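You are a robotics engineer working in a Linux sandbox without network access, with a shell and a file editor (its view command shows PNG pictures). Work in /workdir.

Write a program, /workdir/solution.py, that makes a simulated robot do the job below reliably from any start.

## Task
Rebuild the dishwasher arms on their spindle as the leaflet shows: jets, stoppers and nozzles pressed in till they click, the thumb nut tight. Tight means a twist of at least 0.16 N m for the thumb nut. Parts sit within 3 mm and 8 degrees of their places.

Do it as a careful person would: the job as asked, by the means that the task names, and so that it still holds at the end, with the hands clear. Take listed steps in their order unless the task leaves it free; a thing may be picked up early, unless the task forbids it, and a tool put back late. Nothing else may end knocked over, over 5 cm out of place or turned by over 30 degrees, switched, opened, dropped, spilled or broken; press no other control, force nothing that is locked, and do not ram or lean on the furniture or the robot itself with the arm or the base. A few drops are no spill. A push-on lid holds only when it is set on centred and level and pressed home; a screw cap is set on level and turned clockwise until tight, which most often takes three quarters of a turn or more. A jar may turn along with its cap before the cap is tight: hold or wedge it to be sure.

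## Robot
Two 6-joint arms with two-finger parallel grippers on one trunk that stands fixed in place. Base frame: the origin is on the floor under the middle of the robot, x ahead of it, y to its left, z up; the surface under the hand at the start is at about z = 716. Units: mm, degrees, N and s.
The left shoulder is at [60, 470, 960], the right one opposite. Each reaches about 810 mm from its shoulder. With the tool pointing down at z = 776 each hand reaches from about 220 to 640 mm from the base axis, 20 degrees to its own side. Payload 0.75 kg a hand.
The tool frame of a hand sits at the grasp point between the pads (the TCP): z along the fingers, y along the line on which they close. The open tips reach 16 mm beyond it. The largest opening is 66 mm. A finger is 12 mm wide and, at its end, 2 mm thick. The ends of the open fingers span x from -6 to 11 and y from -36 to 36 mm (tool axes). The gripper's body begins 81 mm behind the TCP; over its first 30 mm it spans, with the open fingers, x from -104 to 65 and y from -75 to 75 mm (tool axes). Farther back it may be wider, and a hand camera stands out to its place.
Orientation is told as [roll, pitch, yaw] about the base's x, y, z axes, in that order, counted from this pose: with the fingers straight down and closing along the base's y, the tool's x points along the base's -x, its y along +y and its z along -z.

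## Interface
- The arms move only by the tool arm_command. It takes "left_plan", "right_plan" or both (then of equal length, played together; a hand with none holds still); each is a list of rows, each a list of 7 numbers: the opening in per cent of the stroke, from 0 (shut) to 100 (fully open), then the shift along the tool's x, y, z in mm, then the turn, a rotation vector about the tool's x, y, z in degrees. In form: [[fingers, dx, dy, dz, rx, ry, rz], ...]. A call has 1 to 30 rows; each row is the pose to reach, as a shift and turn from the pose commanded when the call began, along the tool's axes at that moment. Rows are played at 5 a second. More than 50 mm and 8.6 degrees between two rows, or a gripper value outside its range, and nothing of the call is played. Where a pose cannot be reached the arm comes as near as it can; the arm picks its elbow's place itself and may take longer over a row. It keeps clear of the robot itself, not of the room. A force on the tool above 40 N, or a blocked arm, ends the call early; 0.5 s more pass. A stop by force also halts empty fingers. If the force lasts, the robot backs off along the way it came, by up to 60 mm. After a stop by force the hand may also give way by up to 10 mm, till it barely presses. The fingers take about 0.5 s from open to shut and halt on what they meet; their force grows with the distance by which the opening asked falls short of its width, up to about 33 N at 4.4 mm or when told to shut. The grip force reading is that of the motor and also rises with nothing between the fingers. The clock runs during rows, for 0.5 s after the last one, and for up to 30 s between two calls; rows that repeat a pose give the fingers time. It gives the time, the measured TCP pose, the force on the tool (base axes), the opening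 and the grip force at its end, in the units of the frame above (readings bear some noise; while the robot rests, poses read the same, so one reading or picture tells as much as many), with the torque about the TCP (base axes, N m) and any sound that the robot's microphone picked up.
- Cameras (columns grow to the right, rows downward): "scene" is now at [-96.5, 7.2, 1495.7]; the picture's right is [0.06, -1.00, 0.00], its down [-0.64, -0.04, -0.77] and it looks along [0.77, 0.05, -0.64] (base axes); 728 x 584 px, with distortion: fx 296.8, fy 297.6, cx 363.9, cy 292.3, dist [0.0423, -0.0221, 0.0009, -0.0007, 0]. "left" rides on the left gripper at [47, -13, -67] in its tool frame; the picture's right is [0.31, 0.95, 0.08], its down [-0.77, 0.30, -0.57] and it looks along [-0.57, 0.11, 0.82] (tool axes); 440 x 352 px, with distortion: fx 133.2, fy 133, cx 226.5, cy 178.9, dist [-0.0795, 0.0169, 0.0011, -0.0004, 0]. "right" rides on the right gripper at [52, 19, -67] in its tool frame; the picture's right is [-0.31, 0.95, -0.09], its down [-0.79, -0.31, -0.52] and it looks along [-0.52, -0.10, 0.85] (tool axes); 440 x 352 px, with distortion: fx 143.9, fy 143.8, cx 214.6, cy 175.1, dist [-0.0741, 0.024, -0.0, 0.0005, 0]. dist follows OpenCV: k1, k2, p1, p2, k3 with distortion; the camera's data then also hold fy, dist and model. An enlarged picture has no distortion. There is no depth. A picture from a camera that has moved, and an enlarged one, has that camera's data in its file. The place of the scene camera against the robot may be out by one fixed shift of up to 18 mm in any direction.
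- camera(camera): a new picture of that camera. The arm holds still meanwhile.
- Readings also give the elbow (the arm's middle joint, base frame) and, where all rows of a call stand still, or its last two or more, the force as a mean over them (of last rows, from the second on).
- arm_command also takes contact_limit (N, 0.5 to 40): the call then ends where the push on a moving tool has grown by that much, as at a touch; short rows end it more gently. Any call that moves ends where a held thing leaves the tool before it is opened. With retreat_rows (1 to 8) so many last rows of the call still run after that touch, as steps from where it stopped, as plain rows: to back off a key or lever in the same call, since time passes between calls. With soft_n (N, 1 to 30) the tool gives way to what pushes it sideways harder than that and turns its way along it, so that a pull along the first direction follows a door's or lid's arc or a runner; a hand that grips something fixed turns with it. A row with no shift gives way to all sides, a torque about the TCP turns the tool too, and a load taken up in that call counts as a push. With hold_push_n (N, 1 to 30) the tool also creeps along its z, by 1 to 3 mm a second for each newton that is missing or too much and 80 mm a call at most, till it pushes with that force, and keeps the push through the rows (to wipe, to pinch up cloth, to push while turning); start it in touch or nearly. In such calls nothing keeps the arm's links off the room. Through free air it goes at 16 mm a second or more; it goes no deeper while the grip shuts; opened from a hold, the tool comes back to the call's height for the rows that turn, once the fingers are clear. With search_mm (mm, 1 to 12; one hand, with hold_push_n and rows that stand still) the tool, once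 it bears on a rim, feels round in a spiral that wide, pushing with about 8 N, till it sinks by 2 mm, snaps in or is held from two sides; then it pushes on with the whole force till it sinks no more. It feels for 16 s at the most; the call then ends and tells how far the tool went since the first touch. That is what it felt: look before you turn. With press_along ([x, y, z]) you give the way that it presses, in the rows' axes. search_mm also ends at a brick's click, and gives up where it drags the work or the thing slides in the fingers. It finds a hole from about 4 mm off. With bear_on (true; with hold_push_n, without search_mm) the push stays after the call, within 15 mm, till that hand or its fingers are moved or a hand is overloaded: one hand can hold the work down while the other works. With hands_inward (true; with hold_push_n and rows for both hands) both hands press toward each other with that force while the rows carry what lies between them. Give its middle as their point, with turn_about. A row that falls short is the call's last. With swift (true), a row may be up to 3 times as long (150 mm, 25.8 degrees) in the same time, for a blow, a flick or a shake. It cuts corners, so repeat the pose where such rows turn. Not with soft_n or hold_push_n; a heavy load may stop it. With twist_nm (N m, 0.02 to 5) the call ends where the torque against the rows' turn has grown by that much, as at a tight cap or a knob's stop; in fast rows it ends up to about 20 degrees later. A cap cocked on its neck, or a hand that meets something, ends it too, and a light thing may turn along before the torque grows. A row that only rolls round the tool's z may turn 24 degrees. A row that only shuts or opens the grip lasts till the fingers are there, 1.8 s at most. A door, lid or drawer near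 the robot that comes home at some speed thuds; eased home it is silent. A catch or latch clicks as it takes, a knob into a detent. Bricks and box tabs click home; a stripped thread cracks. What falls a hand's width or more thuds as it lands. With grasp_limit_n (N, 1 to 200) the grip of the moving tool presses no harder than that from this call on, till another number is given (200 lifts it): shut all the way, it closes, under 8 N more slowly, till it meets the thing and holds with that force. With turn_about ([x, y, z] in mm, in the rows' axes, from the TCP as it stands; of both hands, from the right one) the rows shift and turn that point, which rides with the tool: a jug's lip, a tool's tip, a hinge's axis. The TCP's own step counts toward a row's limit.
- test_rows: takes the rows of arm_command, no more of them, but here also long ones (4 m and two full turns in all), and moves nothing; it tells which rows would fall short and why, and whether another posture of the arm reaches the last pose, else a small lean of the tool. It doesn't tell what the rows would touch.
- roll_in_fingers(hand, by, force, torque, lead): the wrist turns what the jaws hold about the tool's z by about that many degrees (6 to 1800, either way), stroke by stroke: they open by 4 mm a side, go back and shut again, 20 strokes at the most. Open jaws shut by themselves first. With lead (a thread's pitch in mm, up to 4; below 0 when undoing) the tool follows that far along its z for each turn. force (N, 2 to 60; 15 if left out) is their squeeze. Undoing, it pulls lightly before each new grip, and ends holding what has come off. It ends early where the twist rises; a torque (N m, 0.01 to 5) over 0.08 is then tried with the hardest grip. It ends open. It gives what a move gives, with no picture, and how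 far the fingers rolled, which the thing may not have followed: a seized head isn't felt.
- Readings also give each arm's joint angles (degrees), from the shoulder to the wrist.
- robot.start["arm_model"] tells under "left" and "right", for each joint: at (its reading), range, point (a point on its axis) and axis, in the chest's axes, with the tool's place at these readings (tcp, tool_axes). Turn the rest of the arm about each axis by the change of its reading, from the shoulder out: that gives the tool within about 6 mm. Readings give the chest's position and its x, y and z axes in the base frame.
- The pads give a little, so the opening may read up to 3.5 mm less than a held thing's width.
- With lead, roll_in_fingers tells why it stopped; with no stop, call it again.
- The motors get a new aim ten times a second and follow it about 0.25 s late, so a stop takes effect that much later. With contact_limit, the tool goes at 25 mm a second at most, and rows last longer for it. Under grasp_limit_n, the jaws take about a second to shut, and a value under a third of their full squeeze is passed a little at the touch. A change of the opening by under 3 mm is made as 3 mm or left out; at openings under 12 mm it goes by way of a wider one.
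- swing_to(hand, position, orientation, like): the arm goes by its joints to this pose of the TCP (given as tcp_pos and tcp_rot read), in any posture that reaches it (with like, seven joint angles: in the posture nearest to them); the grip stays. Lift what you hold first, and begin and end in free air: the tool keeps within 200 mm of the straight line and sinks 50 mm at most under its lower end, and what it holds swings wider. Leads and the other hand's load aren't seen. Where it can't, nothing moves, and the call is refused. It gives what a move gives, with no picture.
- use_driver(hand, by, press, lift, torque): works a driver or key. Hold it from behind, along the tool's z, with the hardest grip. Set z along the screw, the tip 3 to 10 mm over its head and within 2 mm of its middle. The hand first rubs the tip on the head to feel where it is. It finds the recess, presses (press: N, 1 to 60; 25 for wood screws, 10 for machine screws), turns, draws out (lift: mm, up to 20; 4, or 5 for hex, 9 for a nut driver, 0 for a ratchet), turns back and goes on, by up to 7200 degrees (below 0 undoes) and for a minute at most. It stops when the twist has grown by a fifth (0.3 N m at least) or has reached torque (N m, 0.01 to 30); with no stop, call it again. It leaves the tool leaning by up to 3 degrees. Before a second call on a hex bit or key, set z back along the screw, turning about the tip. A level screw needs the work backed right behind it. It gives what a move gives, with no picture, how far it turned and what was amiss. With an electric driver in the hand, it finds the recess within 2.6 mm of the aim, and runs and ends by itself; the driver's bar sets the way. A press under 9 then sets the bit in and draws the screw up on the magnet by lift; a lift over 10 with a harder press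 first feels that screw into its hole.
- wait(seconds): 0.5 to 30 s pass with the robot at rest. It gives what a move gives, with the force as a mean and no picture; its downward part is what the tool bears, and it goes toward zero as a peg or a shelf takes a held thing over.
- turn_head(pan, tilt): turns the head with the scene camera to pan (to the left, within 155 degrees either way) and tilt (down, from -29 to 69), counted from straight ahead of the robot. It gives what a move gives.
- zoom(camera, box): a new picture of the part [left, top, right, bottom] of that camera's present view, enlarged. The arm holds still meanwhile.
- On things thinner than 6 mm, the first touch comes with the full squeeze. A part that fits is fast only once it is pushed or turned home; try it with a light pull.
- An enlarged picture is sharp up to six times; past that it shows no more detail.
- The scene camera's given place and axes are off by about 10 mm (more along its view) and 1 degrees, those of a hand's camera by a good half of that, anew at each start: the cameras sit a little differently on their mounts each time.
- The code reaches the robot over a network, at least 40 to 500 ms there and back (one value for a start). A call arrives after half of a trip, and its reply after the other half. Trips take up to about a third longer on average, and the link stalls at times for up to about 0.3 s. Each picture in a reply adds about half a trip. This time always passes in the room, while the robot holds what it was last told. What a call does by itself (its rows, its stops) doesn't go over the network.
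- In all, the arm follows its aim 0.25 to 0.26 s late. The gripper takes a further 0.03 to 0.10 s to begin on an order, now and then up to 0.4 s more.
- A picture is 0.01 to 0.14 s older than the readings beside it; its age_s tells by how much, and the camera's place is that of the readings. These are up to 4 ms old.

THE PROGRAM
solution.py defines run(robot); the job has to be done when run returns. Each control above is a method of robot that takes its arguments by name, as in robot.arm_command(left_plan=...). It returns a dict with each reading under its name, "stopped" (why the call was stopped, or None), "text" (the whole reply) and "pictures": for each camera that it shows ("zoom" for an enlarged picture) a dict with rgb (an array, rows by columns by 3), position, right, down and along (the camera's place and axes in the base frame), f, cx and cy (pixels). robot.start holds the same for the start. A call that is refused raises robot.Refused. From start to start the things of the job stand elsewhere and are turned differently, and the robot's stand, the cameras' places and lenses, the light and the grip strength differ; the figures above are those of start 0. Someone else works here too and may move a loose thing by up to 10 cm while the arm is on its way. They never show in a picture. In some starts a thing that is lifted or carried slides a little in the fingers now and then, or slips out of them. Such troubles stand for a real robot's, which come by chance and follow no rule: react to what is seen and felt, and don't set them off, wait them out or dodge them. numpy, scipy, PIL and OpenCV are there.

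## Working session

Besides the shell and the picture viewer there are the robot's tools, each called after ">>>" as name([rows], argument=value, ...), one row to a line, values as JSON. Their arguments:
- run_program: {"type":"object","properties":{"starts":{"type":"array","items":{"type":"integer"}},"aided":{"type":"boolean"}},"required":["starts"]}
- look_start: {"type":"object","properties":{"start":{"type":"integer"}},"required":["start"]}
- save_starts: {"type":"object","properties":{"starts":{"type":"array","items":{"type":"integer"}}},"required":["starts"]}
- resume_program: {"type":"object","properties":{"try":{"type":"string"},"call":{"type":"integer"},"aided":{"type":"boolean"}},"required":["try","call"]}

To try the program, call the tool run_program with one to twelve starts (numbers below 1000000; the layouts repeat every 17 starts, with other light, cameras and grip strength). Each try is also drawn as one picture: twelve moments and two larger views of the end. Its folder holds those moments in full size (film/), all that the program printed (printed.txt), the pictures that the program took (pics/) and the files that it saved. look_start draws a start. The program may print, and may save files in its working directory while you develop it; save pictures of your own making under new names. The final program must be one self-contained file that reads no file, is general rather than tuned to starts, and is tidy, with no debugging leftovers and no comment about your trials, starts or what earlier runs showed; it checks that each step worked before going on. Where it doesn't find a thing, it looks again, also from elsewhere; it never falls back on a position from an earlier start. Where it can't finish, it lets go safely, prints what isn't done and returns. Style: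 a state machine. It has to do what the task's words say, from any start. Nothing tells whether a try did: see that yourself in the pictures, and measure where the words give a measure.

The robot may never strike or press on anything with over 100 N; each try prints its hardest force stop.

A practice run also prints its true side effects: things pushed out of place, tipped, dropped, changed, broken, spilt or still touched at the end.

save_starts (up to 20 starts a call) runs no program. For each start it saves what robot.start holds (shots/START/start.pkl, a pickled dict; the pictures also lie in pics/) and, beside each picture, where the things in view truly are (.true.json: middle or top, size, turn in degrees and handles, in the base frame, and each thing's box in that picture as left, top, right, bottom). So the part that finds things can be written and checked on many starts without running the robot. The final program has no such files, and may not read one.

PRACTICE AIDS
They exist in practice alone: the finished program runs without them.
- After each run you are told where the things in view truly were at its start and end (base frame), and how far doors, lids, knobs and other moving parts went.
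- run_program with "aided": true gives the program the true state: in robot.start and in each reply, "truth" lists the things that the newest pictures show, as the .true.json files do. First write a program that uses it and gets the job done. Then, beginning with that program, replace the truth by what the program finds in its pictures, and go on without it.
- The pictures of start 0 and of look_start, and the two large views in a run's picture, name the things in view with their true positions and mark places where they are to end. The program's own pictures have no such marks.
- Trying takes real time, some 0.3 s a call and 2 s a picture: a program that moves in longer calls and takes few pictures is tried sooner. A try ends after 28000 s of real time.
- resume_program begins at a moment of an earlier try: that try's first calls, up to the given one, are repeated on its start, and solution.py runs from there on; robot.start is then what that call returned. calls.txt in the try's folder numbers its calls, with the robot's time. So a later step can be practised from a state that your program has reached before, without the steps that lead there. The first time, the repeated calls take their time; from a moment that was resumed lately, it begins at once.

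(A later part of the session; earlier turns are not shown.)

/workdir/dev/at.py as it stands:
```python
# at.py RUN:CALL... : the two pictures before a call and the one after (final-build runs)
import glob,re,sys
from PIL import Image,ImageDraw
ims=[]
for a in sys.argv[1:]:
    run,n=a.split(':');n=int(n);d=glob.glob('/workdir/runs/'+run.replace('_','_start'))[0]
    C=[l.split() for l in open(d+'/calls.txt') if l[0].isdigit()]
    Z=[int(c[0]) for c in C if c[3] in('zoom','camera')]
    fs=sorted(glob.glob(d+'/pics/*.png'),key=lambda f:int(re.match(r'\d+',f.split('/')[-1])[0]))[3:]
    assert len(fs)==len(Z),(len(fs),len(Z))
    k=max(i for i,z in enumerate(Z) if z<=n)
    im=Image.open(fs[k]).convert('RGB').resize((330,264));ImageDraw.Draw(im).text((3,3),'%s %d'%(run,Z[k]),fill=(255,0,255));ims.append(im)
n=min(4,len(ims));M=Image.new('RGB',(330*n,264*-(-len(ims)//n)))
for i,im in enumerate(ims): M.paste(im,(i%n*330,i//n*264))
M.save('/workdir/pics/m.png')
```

View /workdir/pics/m.png

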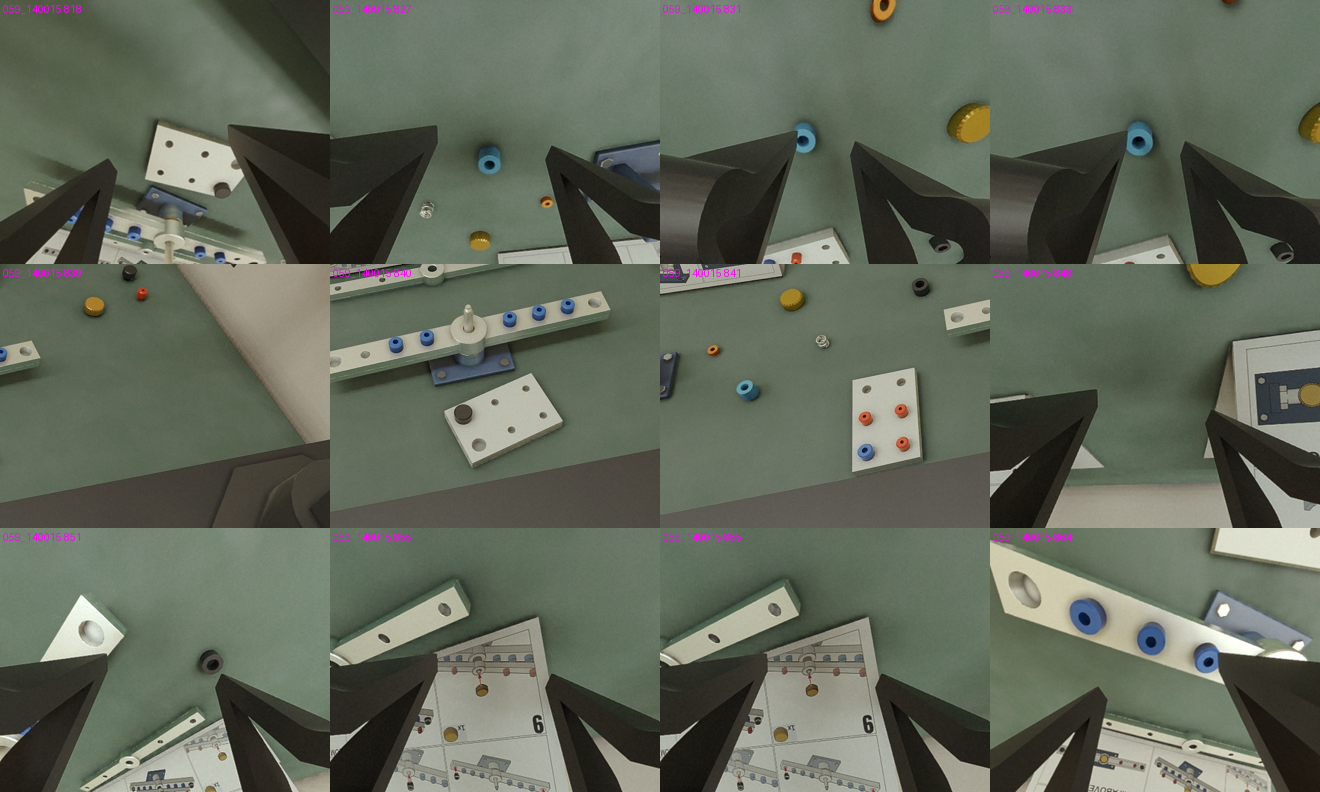

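```bash
cd /workdir; cat src/c_kit.py src/d_belief.py src/e_view.py
```

```text
# ---------------------------------------------------------------- the kit and the gripper (mm)

class Kind:
    """A sort of thing, with its origin in the middle of its foot.

    It is gripped between the heights grip, where it is width across, and comes to rest at one of the tilts.
    """

    def __init__(self, name, solids, width=0.0, grip=(0, 0), tilts=(0,), weight=0.0):
        self.name, self.solids, self.paint = name, solids, solids[0].paint
        self.width, self.grip, self.tilts, self.weight = width, grip, tilts, weight
        self.bodies = [solid for solid in solids if solid.corners is not None]
        self.corners = np.vstack([solid.corners for solid in self.bodies])
        self.height = self.corners[:, 2].max()

    def across(self, hold):
        """Its size between the fingers of a tool that has this pose on it."""
        if self in ARMS and abs(hold[0, 3]) > self.width:
            return 2 * self.solids[0].high[1]
        return self.height if abs(hold[2, 1]) > .7 else self.width

    def resting(self, spot, axes):
        """The pose with these axes in which it rests on a spot."""
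        return frame(spot - np.r_[axes[:2, 2] * self.height / 2, (self.corners @ axes[2]).min()], axes)

    def spot(self, pose):
        """The spot on which it rests at a pose."""
        return pose[:3, 3] - self.resting(np.zeros(3), pose[:3, :3])[:3, 3]

    def ways_to_rest(self, spot):
        in_an_arm = [frame(spot - UP * STEM)] * int(self in PLUGS and spot[2] > WASH_ARM.height)
        return in_an_arm + [self.resting(spot, turn(UP * yaw * DEG) @ turn(LEFT * tilt * DEG))
                            for tilt in self.tilts for yaw in range(0, 360, 30 if tilt % 180 else 360)]


STEM = 10


def plug_kind(name, paint, width, stem_width, *bore):
    head, stem = Step(paint, width, STEM, 22, (0, 1.5)), Step(paint, stem_width, 0, STEM, (1, 0))
    head.mate, stem.mate = stem, head
    return Kind(name, [head, stem, *bore], width, (STEM + 3, 22), (0, 90, 180) if bore else (0, 68, 90, 180))


def mirrored(*places):
    return [side * place for place in places for side in (-1, 1)]


JET_HOLES, STOPPER_HOLES, NOZZLE_HOLES = mirrored(55, 95, 135), mirrored(174), mirrored(75, 140)
RACK_SEATS = [(x, y, 16 - STEM) for x in (-45, 0, 45) for y in mirrored(22)]

SPINDLE = Kind('spindle', [Slab(NAVY, 109.5, 69.5, .3, 7.7), Disc(BRIGHT, 39.2, 7.6, 35), Post(BRIGHT, 13, 35, 105),
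                           Disc(BRIGHT, 5.8, 35, 112.6)]
               + [Disc(BRIGHT, 8.9, 7.6, 12.4, x, y) for x in mirrored(43) for y in mirrored(24)])
WASH_ARM = Kind('wash arm', [Block(BRIGHT, 379.7, 33.7, 0, 20), Disc(BRIGHT, 47.1, 0, 25.8), Hole(BRIGHT, 13.5, 25.8)]
                + [Hole(BRIGHT, 11.85, 20, x) for x in JET_HOLES] + [Hole(BRIGHT, 17.5, 20, x) for x in STOPPER_HOLES],
                48, (0, 26), weight=4.5)
RINSE_ARM = Kind('rinse arm', [Block(BRIGHT, 309.7, 19.7, 0, 16), Disc(BRIGHT, 35.4, 0, 19.9), Hole(BRIGHT, 13.4, 19.9)]
                 + [Hole(BRIGHT, 9.15, 16, x) for x in NOZZLE_HOLES], 36, (0, 20), weight=2)
RACK = Kind('rack', [Block(BRIGHT, 126, 80, 0, 16)], 28, (9, 16), weight=1.5)    # gripped between the stoppers' holes
JET = plug_kind('jet', BLUE, 18, 10, Hole(BRIGHT, 7, 22))
STOPPER = plug_kind('stopper', BLACK, 23, 16)
NOZZLE = plug_kind('nozzle', RED, 15, 8, Hole(BRIGHT, 4.2, 22))
WASHER = Kind('thrust washer', [Drum(YELLOW, 34, 0, 6, (.6, .6)), Hole(YELLOW, 13.3, 6)], 34, (0, 6), (0, 25, 60, 90))
BUSH = Kind('spacer bush', [Drum(BLACK, 24, 0, 16, (.5, .5)), Hole(BRIGHT, 13.3, 16)], 24, (2, 16), (0, 90))
NUT = Kind('thumb nut', [Drum(BRASS, 31.1, .6, 15.3, (.3, 1))], 31, (4, 16), (0, 90))
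ARMS, PLUGS = (WASH_ARM, RINSE_ARM), (JET, STOPPER, NOZZLE)
LOOK_ALIKE = (JET,), (NOZZLE,), (STOPPER, BUSH), (WASHER, NUT)

Seat = namedtuple('Seat', 'kind holder place')

BLADE = [(16.5, (-3, 8), (-.3, 2.3)), (-30, (-19, 17), (4, 22.5)), (-56, (-28, 15), (6.5, 30))]
KNUCKLE = [(-27, (0, 17), (4, 20)), (-35, (0, 22), (4.5, 21)), (-45, (0, 23), (5.5, 24)), (-58, (-20, 20), (7, 30))]
CARRIAGE = [(-50, (-26, 27), (6, 30)), (-76, (-21, 21), (7, 30))]
RAIL = [(-76, (-21, 21), (-77, 77)), (-98, (-38, 32), (-77, 77)), (-112, (-38, 32), (-77, 77))]
HAND_CAMERA = [(-67, (42, 62), (-30, 30)), (-82, (20, 70), (-30, 30)), (-96, (20, 62), (-30, 30))]
BRACKET = [(-93, (-104, -92), (-25, 25)), (-118, (-114, -40), (-25, 25)), (-140, (-80, -40), (-25, 25))]
DECK = np.array([(x, y, 845) for x in (0, 185) for y in mirrored(700)])    # the robot's own top, in the base frame
FINGERS = {side: Kind('finger', [Blade(BLADE, side), Hull(KNUCKLE, side)]) for side in (-1, 1)}


# ---------------------------------------------------------------- what is believed

MM_AND_DEGREES = np.array([1, 1, 1, DEG, DEG, DEG])
ARM_PLAY = np.array([.3, .3, .3, .1, .8, .3])   # a held spray arm turns mostly about the fingers' closing line


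def spread(level=0.0, height=0.0, tilt=0.0, yaw=0.0):
    """Standard deviations of a pose, in mm and degrees."""
    return np.array([level, level, height, tilt, tilt, yaw], float)


class Belief:
    """Mean and covariance of all that is uncertain: the robot's errors and the places of things."""

    def __init__(self):
        self.mean, self.cov = np.zeros(0), np.zeros((0, 0))

    def add(self, deviations):
        span = slice(len(self.mean), len(self.mean) + len(deviations))
        self.mean, self.cov = np.pad(self.mean, (0, len(deviations))), np.pad(self.cov, (0, len(deviations)))
        self.loosen(span, deviations)
        return span

    def loosen(self, span, deviations, keep=1.0):
        self.mean[span] *= keep
        self.cov[span] *= keep
        self.cov[:, span] *= keep
        self.cov[span, span] += np.diag(np.square(deviations))

    def root(self):
        """A matrix that turns unit noise into noise with this covariance."""
        values, vectors = np.linalg.eigh(self.cov)
        return vectors[:, values > 1e-9] * np.sqrt(values[values > 1e-9])


def twists(origins, axes):
    """Columns of speed at the bench's origin and of turn, for a degree about each axis."""
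    return np.c_[np.cross(origins, axes), axes].T * DEG


class Link:
    """A frame that rides on a parent (None is the bench top), at an uncertain offset."""

    def __init__(self, belief, parent=None, local=frame(), deviations=spread()):
        self.belief, self.parent, self.local = belief, parent, local
        self.span = belief.add(deviations)

    def put(self, parent, local, deviations):
        self.parent, self.local = parent, local
        self.belief.loosen(self.span, deviations, keep=0)

    def hang_on(self, parent):
        """Lets the frame ride on another parent, from where it is now."""
        pose, motion = self.pose(), self.motion()
        self.parent, self.local = parent, inverse(parent.pose()) @ pose if parent else pose
        self.belief.mean[self.span] = 0
        riding, change = self.motion(), np.eye(len(self.belief.mean))
        change[self.span] += np.linalg.solve(riding[:, self.span], motion - riding)
        self.belief.cov = change @ self.belief.cov @ change.T

    def level(self, deviations):
        """Takes the frame to lie level again: on the bench top, or at the height where it was put on its parent."""
        offset = self.offset()
        self.put(self.parent, flat(*offset[:2, 3], self.local[2, 3] if self.parent else 0, yaw_of(offset)), deviations)

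    def rides_on(self, link):
        return self is link or bool(self.parent) and self.parent.rides_on(link)

    def loosen(self, deviations):
        self.belief.loosen(self.span, deviations)

    def step(self):
        return self.belief.mean[self.span] * MM_AND_DEGREES

    def offset(self):
        return nudged(self.local, self.step())

    def pose(self):
        return self.parent.pose() @ self.offset() if self.parent else self.offset()

    def motion(self):
        """The frame's twist for a unit change in each entry of the belief."""
        if self.parent:
            motion, axes = self.parent.motion(), self.parent.pose()[:3, :3]
        else:
            motion, axes = np.zeros((6, len(self.belief.mean))), np.eye(3)
        motion[:, self.span] = np.c_[np.r_[axes, np.zeros((3, 3))], twists(self.pose()[:3, 3], axes.T)]
        return motion


class Thing(Link):
    def __init__(self, belief, kind, parent=None):
        super().__init__(belief, parent)
        self.kind, self.found = kind, False
        self.doubts = []        # the spots on which it may rest, while that isn't sure

    def forget(self):
        self.hang_on(None)
        self.found = False

    def in_hand(self):
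        return bool(self.parent) and not isinstance(self.parent, Thing)

    def credit(self):
        """What the fingers feel need not show as well as what has to be found."""
        return .2 * (self.in_hand() and self.kind.width > 0)

    def unsettle(self, much=1.0):
        """Allows for the thing to have moved in the ways that its support leaves open."""
        if not self.parent:
            self.loosen(much * spread(1, 0, 0, .6))
        elif self.in_hand():
            self.loosen(much * (ARM_PLAY if self.kind in ARMS else spread(.3, .3, .8, .8)))
        elif self.parent.kind is SPINDLE:
            self.loosen(much * spread(.05, .05, .1, .6))
        else:
            self.loosen(much * spread(.05, .2, .4))
            self.parent.unsettle(much)


# ---------------------------------------------------------------- fitting outlines to pictures

MATCH = .55         # the share of an outline that must lie on edges
HIDDEN, FAIR_MATCH, GOOD_MATCH = .45, .65, .8
FEWEST_POINTS = 10  # with less of an outline in sight, a picture tells nothing of the thing

Outline = namedtuple('Outline', 'pixels normals paints owners flow')


def camera_pose(picture):
    axes = np.c_[picture['right'], picture['down'], picture['along']]
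    return frame(picture['position'], Rotation.from_matrix(axes).as_matrix())


def enlarged(robot, camera, size, middle, half):
    """A picture of the part of a camera's view that reaches so far from a pixel, moved inside the view if need be."""
    middle = np.clip(middle, half + 1, size - half - 1)
    return robot.zoom(camera=camera, box=np.r_[middle - half, middle + half].tolist())['pictures']['zoom']


def with_warmth(colours, floor, scale):
    """The colours with a fourth channel that tells red from blue whatever the shading."""
    red, blue = colours[..., 0], colours[..., 2]
    return np.dstack([colours, scale * (red - blue) / (red + blue + floor)])


def slopes(rgb, blur):
    """For each pixel and paint, the direction in which the paint fades: of unit length on a clear edge."""
    smooth = with_warmth(cv2.GaussianBlur(rgb, (0, 0), blur), 30, 120)
    across, down = (cv2.Sobel(smooth, -1, 1 - axis, axis, scale=-1 / 8) @ PAINT_MIX.T for axis in (0, 1))
    size = np.sqrt(across ** 2 + down ** 2 + 6)
    return across / size, down / size


def balanced(rgb):
    """The picture without its cast toward red or blue."""
    pixels = rgb[::4, ::4].reshape(-1, 3) + 1.0
    red, _, blue = pixels[pixels[:, 1] >= np.median(pixels[:, 1])].T
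    return (rgb * np.median(red / blue) ** np.array([-.5, 0, .5])).astype(np.float32)


class View:
    """An undistorted picture, with the link of the camera that took it and the things that may show in it."""

    def __init__(self, picture, camera, things):
        self.rgb, self.camera, self.things, self.belief = balanced(picture['rgb']), camera, things, camera.belief
        self.focal, self.centre = picture['f'], np.array([picture['cx'], picture['cy']])
        self.size = np.array(self.rgb.shape[1::-1])
        self.light = cv2.GaussianBlur((self.rgb / 255) ** 2.2, (0, 0), .8)
        self.slopes = [slope.astype(np.float16) for slope in slopes(self.rgb, 2)]

    def project(self, points):
        """Pixels of points, and how far inside the picture they are."""
        seen = apply(inverse(self.camera.pose()), points)
        pixels = seen[..., :2] / np.maximum(seen[..., 2:], 1e-3) * self.focal + self.centre
        return pixels, np.minimum(pixels, self.size - 1 - pixels).min(-1)

    def in_sight(self, points, owners, things):
        eye = self.camera.pose()[:3, 3]
        clear = np.ones(len(points), bool)
        for index, thing in enumerate(things + [other for other in self.things if other.found and other not in things]):
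            back = inverse(thing.pose())
            start = apply(back, eye)
            rays = apply(back, points) - start
            for solid in thing.kind.bodies:
                enter, leave = solid.hides(start, rays, .7)
                behind = (enter < leave) & (leave > 0) & (enter < 1)
                if isinstance(solid, Hull):
                    clear &= ~behind | (owners == index)
                elif behind.any():
                    core_enter, core_leave = solid.hides(start, rays, -.3 - max(solid.bevels))
                    clear &= ~(behind & ((leave < 1) | (core_enter < np.minimum(core_leave, 1))))
        return clear

    def outline(self, things):
        """Where the belief puts the things' edges, and how they move in the picture as the belief changes."""
        camera = self.camera.pose()
        rows = [np.zeros((0, 11))]
        for index, thing in enumerate(things):
            pose = thing.pose()
            eye = apply(inverse(pose), camera[:3, 3])
            spacing = min(length(eye) / self.focal * (4 if thing.kind.paint == BRIGHT else 2.5), 3)
            for solid in thing.kind.solids:
                for points, tangents, outward in solid.outline(eye, spacing):
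                    rows.append(np.c_[apply(pose, points), tangents @ pose[:3, :3].T, outward @ pose[:3, :3].T,
                                      np.tile((solid.paint, index), (len(points), 1))])
        rows = np.vstack(rows)
        sharp = (rows[:, :3] - camera[:3, 3]) @ camera[:3, 2] < 1.3 * self.focal
        rows = rows[sharp & (self.project(rows[:, :3])[1] > 3)]
        rows = rows[self.in_sight(rows[:, :3], rows[:, 10], things)]
        points = rows[:, :3]
        seen = apply(inverse(camera), points)
        slants = seen[:, :2] / seen[:, 2:]
        gain = (camera[:3, :2].T - slants[..., None] * camera[:3, 2]) * self.focal / seen[:, 2:, None]
        normals = unit(np.einsum('nij,nj->ni', gain, rows[:, 3:6]))[:, ::-1] * (1, -1)
        normals *= np.sign(np.einsum('ni,nij,nj->n', normals, gain, rows[:, 6:9]))[:, None]
        paints, owners = rows[:, 9:].T.astype(int)
        levers = np.concatenate([gain, np.cross(points[:, None], gain)], 2)
        flow = np.zeros((len(points), 2, len(self.belief.mean)))
        own_motion = self.camera.motion()
        for index in np.unique(owners):
            flow[owners == index] = levers[owners == index] @ (things[index].motion() - own_motion)
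        return Outline(self.project(points)[0], normals, paints, owners, flow)

    def rough_match(self, outline, root, seed):
        """The likeliest draw from the belief that lays the outline near edges."""
        pixels, normals, paints, _, flow = (values[::len(outline.pixels) // 300 + 1] for values in outline)
        flow = flow.reshape(2 * len(pixels), -1) @ root
        modes = np.linalg.eigh(flow.T @ flow)[1]
        shifts = flow @ modes
        wide = np.abs(shifts).max(0) > 1.5
        if not wide.any():
            return np.zeros(root.shape[1])
        dice = np.random.default_rng(seed)
        best = np.zeros((1, wide.sum()))
        for scatter in (1.3, .5, .2, .07):
            draws = np.resize(best, (1200, wide.sum()))
            draws[len(best):] += scatter * dice.standard_normal(draws[len(best):].shape)
            moved = pixels + (draws @ shifts[:, wide].T).reshape(len(draws), -1, 2)
            x, y = np.clip(moved + .5, 0, self.size - 1).astype(int).T
            fit = sum(slope[y, x, paints[:, None]] * normal[:, None] for slope, normal in zip(self.slopes, normals.T))
            best = draws[np.argsort(.5 * (draws ** 2).sum(1) - (np.maximum(fit, 0) ** 3).sum(0))[:12]]
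        return modes[:, wide] @ best[0]

    def nearest_edges(self, outline, reach):
        """How far outward of each point an edge of its paint lies, in pixels, and how clear it is, from 0 to 1."""
        steps = np.arange(-reach - 1, reach + 1.01, .5)
        places = (outline.pixels[:, None] + steps[:, None] * outline.normals[:, None]).astype(np.float32)
        light = cv2.remap(self.light, places, None, cv2.INTER_CUBIC, borderMode=cv2.BORDER_REPLICATE)
        exposure = 116 / (np.abs(light).mean((1, 2))[:, None] + .003) ** .55
        paint = np.einsum('nsc,nc->ns', with_warmth(light, .012, 60 / exposure), PAINT_MIX[outline.paints]) * exposure
        fall = paint[:, :-2] - paint[:, 2:]
        before, here, after = fall[:, :-2], fall[:, 1:-1], fall[:, 2:]
        peaks = np.where((here >= before) & (here > after) & (here > 3), here, 0)
        best = np.arange(len(peaks)), (peaks * np.exp(-(steps[2:-2] / reach) ** 2)).argmax(1)
        fine = .25 * (before[best] - after[best]) / np.minimum(before[best] - 2 * here[best] + after[best], -1e-6)
        return steps[2:-2][best[1]] + np.clip(fine, -.5, .5), np.minimum(peaks[best] / 6, 1)

    def match(self, things, seed=0):
        """Fits the things' outlines. Gives each one's score and the belief that follows from those that match."""
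        prior, root = self.belief.mean, self.belief.root()
        outline = self.outline(things)
        if len(outline.pixels) < FEWEST_POINTS:
            return {}, prior, self.belief.cov
        draw = self.rough_match(outline, root, seed)
        for reach in (6, 3, 2):
            self.belief.mean = prior + root @ draw
            outline = self.outline(things)
            self.belief.mean = prior
            if len(outline.pixels) < FEWEST_POINTS:
                return {}, prior, self.belief.cov
            offsets, clearness = self.nearest_edges(outline, reach)
            gain = np.einsum('ni,nij->nj', outline.normals, outline.flow) @ root
            wanted = offsets + gain @ draw
            counts = np.bincount(outline.owners, minlength=len(things))
            trust = clearness * 4 / (1 + counts[outline.owners] / 80)
            for scale in np.geomspace(reach / 2, .5, 4):
                weights = trust / (1 + ((wanted - gain @ draw) / scale) ** 2)
                draw = np.linalg.solve(gain.T * weights @ gain + np.eye(len(draw)), gain.T * weights @ wanted)
        hits = np.bincount(outline.owners, clearness * (np.abs(wanted - gain @ draw) < 1.2), len(things))
        shares = hits / np.maximum(counts, FEWEST_POINTS) + [thing.credit() for thing in things]
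        weights *= shares[outline.owners] >= MATCH
        doubt = np.linalg.inv(gain.T * weights @ gain + np.eye(len(draw)))
        scores = {thing: share for thing, share, count in zip(things, shares, counts) if count >= FEWEST_POINTS}
        return scores, prior + root @ doubt @ (gain.T * weights @ wanted), root @ doubt @ root.T

    def lock_on(self, things):
        """Updates a belief that may be far out from the best of many fits, if the things match in it as a whole."""
        scores, mean, cov = max((self.match(things, seed) for seed in range(16)), key=lambda fit: sum(fit[0].values()))
        log('RES lock', len(scores), round(np.mean(list(scores.values()) or 0), 2))
        if sum(scores.values()) > FAIR_MATCH * len(scores):
            self.belief.mean, self.belief.cov = mean, cov

    def absorb(self, things):
        """Updates the belief from the things that match; gives the score of each thing in sight."""
        scores = {}
        while things:
            latest, self.belief.mean, self.belief.cov = self.match(things)
            scores.update(latest)
            things = [thing for thing, score in latest.items() if score < MATCH]
            if len(things) == len(latest):
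                break
        return scores
```

```bash
cd /workdir; cat dev/build.sh; cat dev/replay.py; cat dev/snap.py; cat dev/debug.py; cat runs/059_start140015/pics/005_zoom.json; cat src/h_hand.py
```

```text
#!/bin/bash
# build.sh [final | dev | experiment.py]
cd /workdir
if [ "$1" = final ]; then cat src/[a-y]_*.py | grep -v '^ *log(' > solution.py
elif [ "$1" = dev ]; then cat src/[a-y]_*.py dev/debug.py > solution.py
else cat src/[a-y]_*.py "$1" dev/debug.py > solution.py; fi
python3 -m py_compile solution.py && wc -l solution.py
# replay.py rundir [calls to draw...]: runs solution.py against the recorded replies
import os;os.environ['OPENBLAS_NUM_THREADS']='1'
import sys,pickle,glob,json
from u import *
import lib
d=sys.argv[1];d=d if d[0]=='/' else '/workdir/runs/'+d
start,rec=pickle.load(open(d+'/rec.pkl','rb'));want=[int(a) for a in sys.argv[2:]]
files={n:iter(sorted((f for f in glob.glob(d+'/pics/*_%s.png'%n) if '/000_' not in f),key=lambda f:int(os.path.basename(f).split('_')[0]))) for n in('zoom','scene','left','right')}
class End(BaseException):pass
class Mock:
    class Refused(Exception):pass
    i=0
    def __getattr__(s,n):
        def f(**kw):
            if s.i>=len(rec) or (want and s.i>=max(want)):raise End()
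            m,k,r=rec[s.i];s.i+=1
            if m!=n:print('diverged at',s.i,m,n);raise End()
            if isinstance(r,str):raise s.Refused(r)
            for c,p in r['pictures'].items():p['rgb']=np.array(Image.open(next(files[c])).convert('RGB'))
            return r
        return f
m=Mock();m.start=start;ims={}
def hook(view,sc):
    if m.i in want:ims[m.i]=lib.drawv(view)
G={'_HOOK':hook};exec(compile(open(os.environ.get('SOL',d+'/solution.py')).read(),'solution.py','exec'),G)
if os.environ.get('PRE'):exec(open(os.environ['PRE']).read(),G)
try:G['run'](m)
except End:pass
open('/tmp/replay.txt','w').write('\n'.join(G['_LOG'])+'\n')
if ims:n=len(ims);mont(list(ims.values()),min(n,3),labels=list(ims),size=(880,702) if n<3 else (587,468))
import os;os.environ['OPENBLAS_NUM_THREADS']='1'
import pickle,glob,sys
import numpy as np
def load(run,n,sol=None):
    d='/workdir/runs/'+run;G={'_HOOK':lambda *a:0}
    src=open(sol).read() if sol else ''.join(open(f).read() for f in sorted(glob.glob('/workdir/src/[a-y]_*.py')))+open('/workdir/dev/debug.py').read()
    exec(compile(src,'solution.py','exec'),G);st,rec=pickle.load(open(d+'/rec.pkl','rb'))
    G['_Spy'](type('R',(),dict(start=st,Refused=KeyError)));S=pickle.load(open(d+'/snap.pkl','rb'))
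    return G,G['_load'](S[max(k for k in S if k<=n)]),rec

# ================= development only
import pickle as _pk, traceback as _tb, time as _time, io as _io, base64 as _b64, zlib as _zl
np.set_printoptions(suppress=True,linewidth=200,precision=2)
_T0=_time.time();_LOG=[];_REC=[];_SNAP={};_SPY=[None]
def log(*a):
    _LOG.append('[%d] '%len(_REC)+' '.join(str(x) for x in a))
def _state(hand):
    r=_REC[-1][2];p=apply(hand.reading,UP*20)
    T=sorted([t for t in r.get('truth',[]) if t['size'][2]==22 and length((t['centre']-p)[:2])<125],key=lambda t:length((t['centre']-p)[:2]))
    if len(T)<2:return ''
    S=np.array([t['centre']+[t['tilt'],t['yaw']] for t in T],float)
    return np.r_[S[:,2]-S[:,2].min(),S[0,3],S[0,4],heading(S[1:,:2].mean(0)-S[0,:2])/DEG].astype(int)
def _strip(r):
    r=dict(r);r['pictures']={k:{a:b for a,b in v.items() if a!='rgb'} for k,v in (r.get('pictures') or {}).items()};return r
class _Spy:
    def __init__(s,robot): s._r=robot;s.start=robot.start;s.Refused=robot.Refused;_SPY[0]=s
    def __getattr__(s,n):
        def f(**kw):
            try:r=getattr(s._r,n)(**kw)
            except s.Refused as e:
                _REC.append((n,kw,str(e)));log('REFUSED',n,e);raise
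            _REC.append((n,kw,_strip(r)))
            if n not in('zoom','camera','test_rows'):
                h=kw.get('hand') or ('left' if 'left_plan' in kw else 'right');rows=kw.get(h+'_plan')
                extra={k:v for k,v in r.items() if not any(w in k for w in('truth','allow','mean','tcp_','wrist_f','ft_t','gripper_','joint ang','elbow','chest','head pan','text','pictures','stopped','time_s','stops so'))}
                log(n[:4],h[0],len(rows) if rows else '',np.round(rows[-1][:4]).astype(int) if rows else '',{k:np.round(np.array(v,float),2).tolist() for k,v in kw.items() if 'plan' not in k and k not in('hand','like')} or '','->',r.get(h+'_tcp_pos'),'F',np.round(r.get(h+'_wrist_force')).astype(int),'w',r.get(h+'_gripper_width'),r.get('stopped') or '',extra or '')
            return r
        return f
_absorb=View.absorb
def _abs(self,things,*a,**k):
    before=self.camera.pose();sc=_absorb(self,things,*a,**k)
    if sc:log('   see',' '.join('%s:%d'%(t.kind.name.split()[0][:4],100*v) for t,v in sc.items()),'cam',(gap(self.camera.pose(),before)/MM_AND_DEGREES).round(1))
    if '_HOOK' in globals():_HOOK(self,sc)
    return sc
View.absorb=_abs
def _dump(job):
    names={id(v):k for k,v in globals().items() if isinstance(v,Kind) or (isinstance(v,type) and k in('Job','Bench','Hand','Link','Thing','Belief','Chain','Seat','Plan','State','Worker','Lost'))}
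    names.update({id(v):'FINGERS[%d]'%k for k,v in FINGERS.items()});names[id(_SPY[0])]='_SPY[0]'
    class P(_pk.Pickler):
        def persistent_id(s,o):
            if isinstance(o,np.ndarray) and o.dtype==np.uint8 and o.ndim==3:return 'np.zeros(%r,np.uint8)'%(o.shape,)
            return names.get(id(o))
    f=_io.BytesIO();P(f).dump(job);return _zl.compress(f.getvalue())
def _load(data):
    class U(_pk.Unpickler):
        def persistent_load(s,k):return eval(k,globals())
    return U(_io.BytesIO(_zl.decompress(data))).load()
def _wrap(name):
    g=getattr(Job,name)
    def f(self):
        log('STATE',name,next((r['time_s'] for _,_,r in _REC[::-1] if not isinstance(r,str) and 'time_s' in r),0),'real',int(_time.time()-_T0))
        if '_HOOK' not in globals():_SNAP[len(_REC)]=_SNAP.get(len(_REC)) or _dump(self)
        return g(self)
    setattr(Job,name,f)
for _s in State:
    if hasattr(Job,_s.name.lower()):_wrap(_s.name.lower())
def _trouble(self,*a):
    Exception.__init__(self,*a);log('TROUBLE',*a)
Trouble.__init__=_trouble
_run=run
def run(robot):
    try:
        spy=_Spy(robot)
        if '_RESUME' in globals():
            r=robot.start;ks=[np.array(k) for k in(r.get('right_tcp_pos'),(r.get('pictures') or {}).get('zoom',{}).get('position')) if k is not None]
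            job=_load(_b64.b64decode(_RESUME[min(_RESUME,key=lambda k:min(length(q-k) for q in ks))]));globals().get('_experiment',Job.run)(job)
        else:_run(spy)
    except Exception:
        log(_tb.format_exc());print(_tb.format_exc()[-260:])
    if '_HOOK' not in globals():
        open('log.txt','w').write('\n'.join(_LOG)+'\n');_pk.dump((robot.start,_REC),open('rec.pkl','wb'));_pk.dump(_SNAP,open('snap.pkl','wb'))
{"position": [-113.6, -19.7, 1473.4], "right": [-0.2065, -0.9784, 0.0], "down": [-0.7708, 0.1627, -0.616], "along": [0.6027, -0.1272, -0.7878], "f": 1364.7, "cx": -164.3, "cy": 210.9, "age_s": 0.047}# ---------------------------------------------------------------- arms and hands

JOINT_AXES = np.array([UP, LEFT, LEFT, AHEAD, LEFT, AHEAD])
TOOL_AXES = turn(LEFT * np.pi / 2)
LINK_WEIGHTS = np.array([0, 8, 7, 0, 1, 7.5])                   # N
USUAL_POSTURE = np.array([0, -25, 50, 0, 65, 0]) * DEG
USUAL_TORQUES = np.array([0, 8, 3, 0, 0, 0])                    # N m
JOINT_DOUBTS = np.array([[2, 2.5, 2.5, 3.5, 3, 3],              # degrees
                         [0, .2, .3, .7, .7, 0],                # degrees per N m
                         [1.5, 1.5, 1.5, 1.5, 1.5, 1.5]])       # degrees per radian
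HAND_PLAY = spread(.7, .7, .3, .3)
STROKE = 66
PINCH = np.array([2.5, 0, 11])                                  # where the fingers hold a thing
TIP = np.array([6.5, 0, 16])                                    # where shut, leaning fingers push
EYE = np.array([50, 0, -67])                                    # about where the hand's camera is
LEAST_BEND, EASY_BEND = 22 * DEG, 48 * DEG                      # of the elbow
FOLDING = np.array([[0, -.5, -.05, 0, .55, 0],                  # the turns that bend the elbow: the shoulder's part,
                    [0, -.5, 1, 0, -.5, 0]])                    # and the whole
SAG = np.array([2, 0, 3.5])                                     # how far inward and under its aim a sinking arm rests
GIVE = np.array([.2, .2, .16, .5, .5, 0]) * DEG / 1000          # of each joint, per N mm
MOST_TRIM = np.array([10, 10, 18, 2, 2, 2]) * MM_AND_DEGREES
PARKED = np.array([260, 0, 70])                                 # from the shoulder


class Chain:
    """An ideal arm with waist, shoulder, elbow, forearm roll, wrist bend and spin; at zero angles it points ahead."""

    def __init__(self, model, chest):
        joints = np.array([model['point'][1], model['point'][3], model['point'][5], model['tcp']]) + chest
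        self.shoulder = joints[0]
        self.upper, self.fore, self.hand = np.linalg.norm(np.diff(joints, axis=0), axis=1)

    def forward(self, angles):
        """The tool's pose, the places of the joints and of the tool, and the joints' axes."""
        places, axes, rotation = [self.shoulder], [], np.eye(3)
        for angle, axis, link in zip(angles, JOINT_AXES, (0, self.upper, self.fore, 0, 0, self.hand)):
            rotation = rotation @ turn(axis * angle)
            axes.append(rotation @ axis)
            places.append(places[-1] + rotation[:, 0] * link)
        return frame(places[-1], rotation @ TOOL_AXES), np.array(places), np.array(axes)

    def pose(self, angles):
        return self.forward(angles)[0]

    def to_wrist(self, pose):
        return pose[:3, 3] - pose[:3, 2] * self.hand - self.shoulder

    def angles(self, pose, least_bend=0.0):
        wrist = self.to_wrist(pose)
        cosine = (wrist @ wrist - self.upper ** 2 - self.fore ** 2) / (2 * self.upper * self.fore)
        elbow = np.arccos(np.clip(cosine, -1, np.cos(least_bend)))
        crook = np.arctan2(self.fore * np.sin(elbow), self.upper + self.fore * np.cos(elbow))
        waist, shoulder = heading(wrist), -np.arcsin(unit(wrist)[2]) - crook
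        rest = (turn(UP * waist) @ turn(LEFT * (shoulder + elbow))).T @ pose[:3, :3] @ TOOL_AXES.T
        down = np.copysign(1, -rest[2, 0])
        roll, spin = np.arctan2(down * rest[1, 0], -down * rest[2, 0]), np.arctan2(down * rest[0, 1], down * rest[0, 2])
        return np.array([waist, shoulder, elbow, roll, down * np.arccos(np.clip(rest[0, 0], -1, 1)), spin])

    def error_terms(self, angles):
        """What each joint's error grows with: nothing, the weight that it bears, and its angle."""
        _, places, axes = self.forward(angles)
        middles = (places[:-1] + places[1:]) / 2
        torques = [-LINK_WEIGHTS[j:] @ np.cross(axes[j], middles[j:] - places[j])[:, 2] / 1000 for j in range(6)]
        return np.array([np.ones(6), torques - USUAL_TORQUES, angles - USUAL_POSTURE])


class Hand(Link):
    """A gripper. Its pose is the true one on the bench: that of the readings, put right by what its camera has seen."""

    def __init__(self, bench, name):
        belief, start = bench.belief, bench.robot.start
        super().__init__(belief, Link(belief, bench.base), frame(), HAND_PLAY)
        self.bench, self.robot, self.name = bench, bench.robot, name
        self.chain = Chain(start['arm_model'][name], start['chest position'])
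        self.side = np.sign(self.chain.shoulder[1])
        self.home = self.chain.angles(frame(self.chain.shoulder + PARKED, FINGERS_DOWN))
        self.errors = belief.add(JOINT_DOUBTS.ravel())
        self.fingers = {side: Thing(belief, kind, self) for side, kind in FINGERS.items()}
        bench.hands.append(self)
        bench.fingers += self.fingers.values()
        self.angles, self.opening, self.heard = USUAL_POSTURE, STROKE, ''
        self.read(start)
        self.aim, self.goal, self.trim = self.reading, self.angles, np.zeros(6)
        self.held = self.anchor = None
        self.lens = start['pictures'][name]
        self.camera = Link(belief, self, inverse(self.reading) @ camera_pose(self.lens))
        self.doubt()

    def doubt(self):
        """Forgets what has been learnt of the arm's errors."""
        for span, deviations in ((self.parent.span, spread(2, 2, .3, .1)), (self.errors, JOINT_DOUBTS.ravel()),
                                 (self.camera.span, spread(4, 5, .6, .6))):
            self.belief.loosen(span, deviations, keep=0)

    def read(self, reply):
        axes = Rotation.from_euler('xyz', reply[self.name + '_tcp_rot'], degrees=True).as_matrix() @ FINGERS_DOWN
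        self.note_pose(frame(reply[self.name + '_tcp_pos'], axes))
        self.width, self.joints = reply[self.name + '_gripper_width'], reply[self.name + '_joint angles']
        self.force = np.array(reply[self.name + '_wrist_force'])
        self.twist = reply[self.name + '_ft_torque'] @ -axes[:, 2]
        self.heard += reply.get('heard') or ''
        for side, finger in self.fingers.items():
            finger.local, finger.found = frame(LEFT * side * self.width / 2), True
        return reply

    def note_pose(self, reading):
        angles = self.chain.angles(reading)
        keep = np.exp(-length(angles - self.angles) / (30 * DEG))
        self.belief.loosen(self.span, HAND_PLAY * np.sqrt(1 - keep ** 2), keep)
        self.reading, self.angles, self.terms = reading, angles, self.chain.error_terms(angles)

    def joint_errors(self, terms):
        return (self.belief.mean[self.errors].reshape(terms.shape) * terms).sum(0) * DEG

    def offset(self):
        return nudged(self.chain.forward(self.angles + self.joint_errors(self.terms))[0], self.step())

    def motion(self):
        motion, base = super().motion(), self.parent.pose()
        _, places, axes = self.chain.forward(self.angles + self.joint_errors(self.terms))
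        joints = twists(apply(base, places[:-1]), axes @ base[:3, :3].T)
        motion[:, self.errors] = np.hstack([joints * term for term in self.terms])
        return motion

    def angles_for(self, target):
        """The angles that would be read with the tool truly at the target."""
        angles = true = self.chain.angles(nudged(inverse(self.parent.pose()) @ target, -self.step()), LEAST_BEND)
        for _ in range(2):
            angles = true - self.joint_errors(self.chain.error_terms(angles))
        return angles

    def grips(self):
        return bool(self.held) and not self.opening and self.width > 3

    def load(self):
        return self.held.kind.weight if self.held else 0

    def drag(self, angles):
        """How far the joints of a rising arm trail their aims: the more, the more weight the shoulder bears."""
        torque = (self.chain.error_terms(angles)[1] + USUAL_TORQUES)[1] + .55 * self.load()
        return np.array([0, .6 + .28 * torque, .65 + 1.5 * max(1 - angles[2] / EASY_BEND, 0), 0, -.4, 0]) * DEG

    def line(self, first, last):
        """Postures from one to another along a straight line, with the tool turning as the joints would turn it."""
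        start, end = (self.chain.pose(angles)[:3, 3] for angles in (first, last))
        count = int(max(length(end - start) / 38, length(last - first) / (20 * DEG))) + 1
        steps = zip(np.linspace(start, end, count + 1)[1:], np.linspace(first, last, count + 1)[1:])
        return [self.chain.angles(frame(point, self.chain.pose(angles)[:3, :3])) for point, angles in steps]

    def play(self, poses, **options):
        for first in range(0, len(poses), 20):
            part = poses[first:first + 20]
            rows = [np.r_[100 * self.opening / STROKE, step[:3, 3], turn_vector(step[:3, :3]) / DEG].tolist()
                    for step in inverse(self.aim) @ part]
            reply = self.read(self.robot.arm_command(**{self.name + '_plan': rows}, **options))
            self.aim = part[-1]
            self.heed(reply)
        return reply

    def heed(self, reply):
        if reply['stopped']:
            for hand in self.bench.hands:
                hand.read(reply)
                hand.aim, hand.goal = hand.reading, hand.angles
            raise (Halted if 'force' in reply['stopped'] else Trouble)(f'the {self.name} arm {reply["stopped"]}')

    def wait(self, seconds):
        with suppress(Halted):
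            self.heed(self.read(self.robot.wait(seconds=seconds)))

    def follow(self, postures, stride, **options):
        poses = []
        for first, last in zip([self.chain.angles(self.aim), *postures], postures):
            step = gap(self.chain.pose(last), self.chain.pose(first))
            count = int(max(length(step[:3]) / stride, length(step[3:]) / (7 * DEG))) + 1
            poses += map(self.chain.pose, np.linspace(first, last, count + 1)[1:])
        return self.play(poses, **options)

    def move(self, target, stride=10, lifting=0.0, push=0.0, **options):
        """Goes straight to a pose, allowing for this share of a rising arm's drag and for a downward push (N)."""
        first, self.goal = self.goal, self.angles_for(target)
        _, places, axes = self.chain.forward(self.goal)
        load = GIVE * np.cross(axes, places[-1] - places[:-1])[:, 2] * push
        return self.follow(self.line(first, self.goal) - lifting * self.drag(self.goal) - load, stride, **options)

    def glide(self, target):
        """A short move that keeps to its height, whichever way the shoulder turns."""
        self.move(target, lifting=1 if self.angles_for(target)[1] < self.angles[1] else .15)

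    def cross(self, over_here, over_there, target):
        """Goes up, across and down. Near full reach, shoulder and elbow move in turn, lest friction stop the arm."""
        def bent(angles, bend, part=1):
            return angles + max(bend - angles[2], 0) * FOLDING[part]

        def rising(*postures):
            return [angles - self.drag(angles) for angles in postures]

        down = self.angles_for(target)
        up = bent(self.angles_for(over_here), min(self.angles[2] - 2 * DEG, EASY_BEND))
        across = bent(self.angles_for(over_there), min(down[2] - 2 * DEG, EASY_BEND))
        if up[2] < EASY_BEND - DEG:
            self.follow(rising(self.angles, bent(up, EASY_BEND, 0)), 12)
            postures = [self.angles, self.angles, bent(up, EASY_BEND), bent(up, EASY_BEND)]
        else:
            postures = rising(*self.line(self.goal, up))
        postures += rising(*self.line(bent(up, EASY_BEND), bent(across, EASY_BEND)))
        if across[2] < EASY_BEND - DEG:
            self.follow(postures + rising(bent(across, EASY_BEND, 0)), 30)
            postures = [self.angles, self.angles, across]
        self.goal = down
        self.follow(postures + self.line(across, down), 40)

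    def flip(self, over_here, over_there, target):
        """Goes up, across and down, where the wrist is bent upward at one end of the way."""
        self.move(over_here, 25, lifting=1)
        across = self.angles_for(over_there)
        self.swing(across - self.drag(across))
        self.move(target, 25)

    def reset_trim(self):
        self.trim = np.r_[turn(UP * self.angles[0]) @ SAG + UP * self.load(), 0, 0, 0]

    def lower(self, target, point, gain, by_wrist=True, push=0.0, **options):
        """One stage of a descent. Gives how far a point of the tool misses its mark, and allows for that from now on.

        Small sideways misses are best made up for by the wrist, which has the least friction.
        """
        self.move(nudged(target, self.trim), push=push, **options)
        miss = apply(self.pose(), point) - apply(target, point)
        shift = -np.dot(gain, miss)
        swivel = by_wrist * np.cross(target[:3, 2], shift * (1, 1, 0)) / self.chain.hand
        self.trim = np.clip(self.trim + np.r_[shift, swivel], -MOST_TRIM, MOST_TRIM)
        return miss

    def open_to(self, opening, **options):
        self.opening = min(opening, STROKE)
        return self.play([self.aim] * 2, **options)

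    def shut(self, hard=True):
        """Closes gently till the fingers meet something, then squeezes."""
        self.open_to(0, grasp_limit_n=6)
        if hard:
            self.open_to(0, grasp_limit_n=200)

    def swing(self, angles):
        """Goes to a posture by the joints; after that the aim is known exactly."""
        pose = self.chain.pose(angles)
        rotation = Rotation.from_matrix(pose[:3, :3] @ FINGERS_DOWN).as_euler('xyz', degrees=True)
        joints = self.joints + np.insert((angles - self.angles) / DEG * np.where(JOINT_AXES[:, 1], 1, -self.side), 2, 0)
        reply = self.read(self.robot.swing_to(hand=self.name, position=pose[:3, 3].tolist(),
                                              orientation=rotation.tolist(), like=joints.tolist()))
        self.aim, self.goal = pose, angles
        self.heed(reply)

    def view(self, field=.9):
        """An enlarged picture about the fingertips; field is the tangent of half its width."""
        size = np.array(self.lens['rgb'].shape[1::-1])
        seen = apply(inverse(self.camera.offset()), PINCH + UP * 15)
        half = size / 2 * min(2 * field * self.lens['f'] / size[0], .9)
        middle = seen[:2] / seen[2] * self.lens['f'] + (self.lens['cx'], self.lens['cy'])
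        picture = enlarged(self.robot, self.name, size, middle, half)
        self.note_pose(camera_pose(picture) @ inverse(self.camera.local))
        return View(picture, self.camera, self.bench.things + self.bench.fingers)

    def other(self):
        return next(hand for hand in self.bench.hands if hand is not self)

    def shoulder(self):
        return apply(self.parent.pose(), self.chain.shoulder)

    def spare_reach(self, pose):
        return self.chain.upper + self.chain.fore - length(self.chain.to_wrist(inverse(self.parent.pose()) @ pose))

    def outward(self, point):
        return heading(point - self.shoulder())


def pinching(point, bearing, lean=0.0):
    """The tool's pose when it pinches at a point, with the fingers leaning toward a bearing and closing across it."""
    return frame(point, turn(UP * bearing) @ turn(-LEFT * lean) @ FINGERS_DOWN) @ frame(-PINCH)
```

```bash
cd /workdir; python3 dev/at.py $(awk '$4=="zoom" && $1>864 && $1<930 {printf "059_140015:%s ", $1}' runs/059_start140015/calls.txt)
```

```text
(no output)
```

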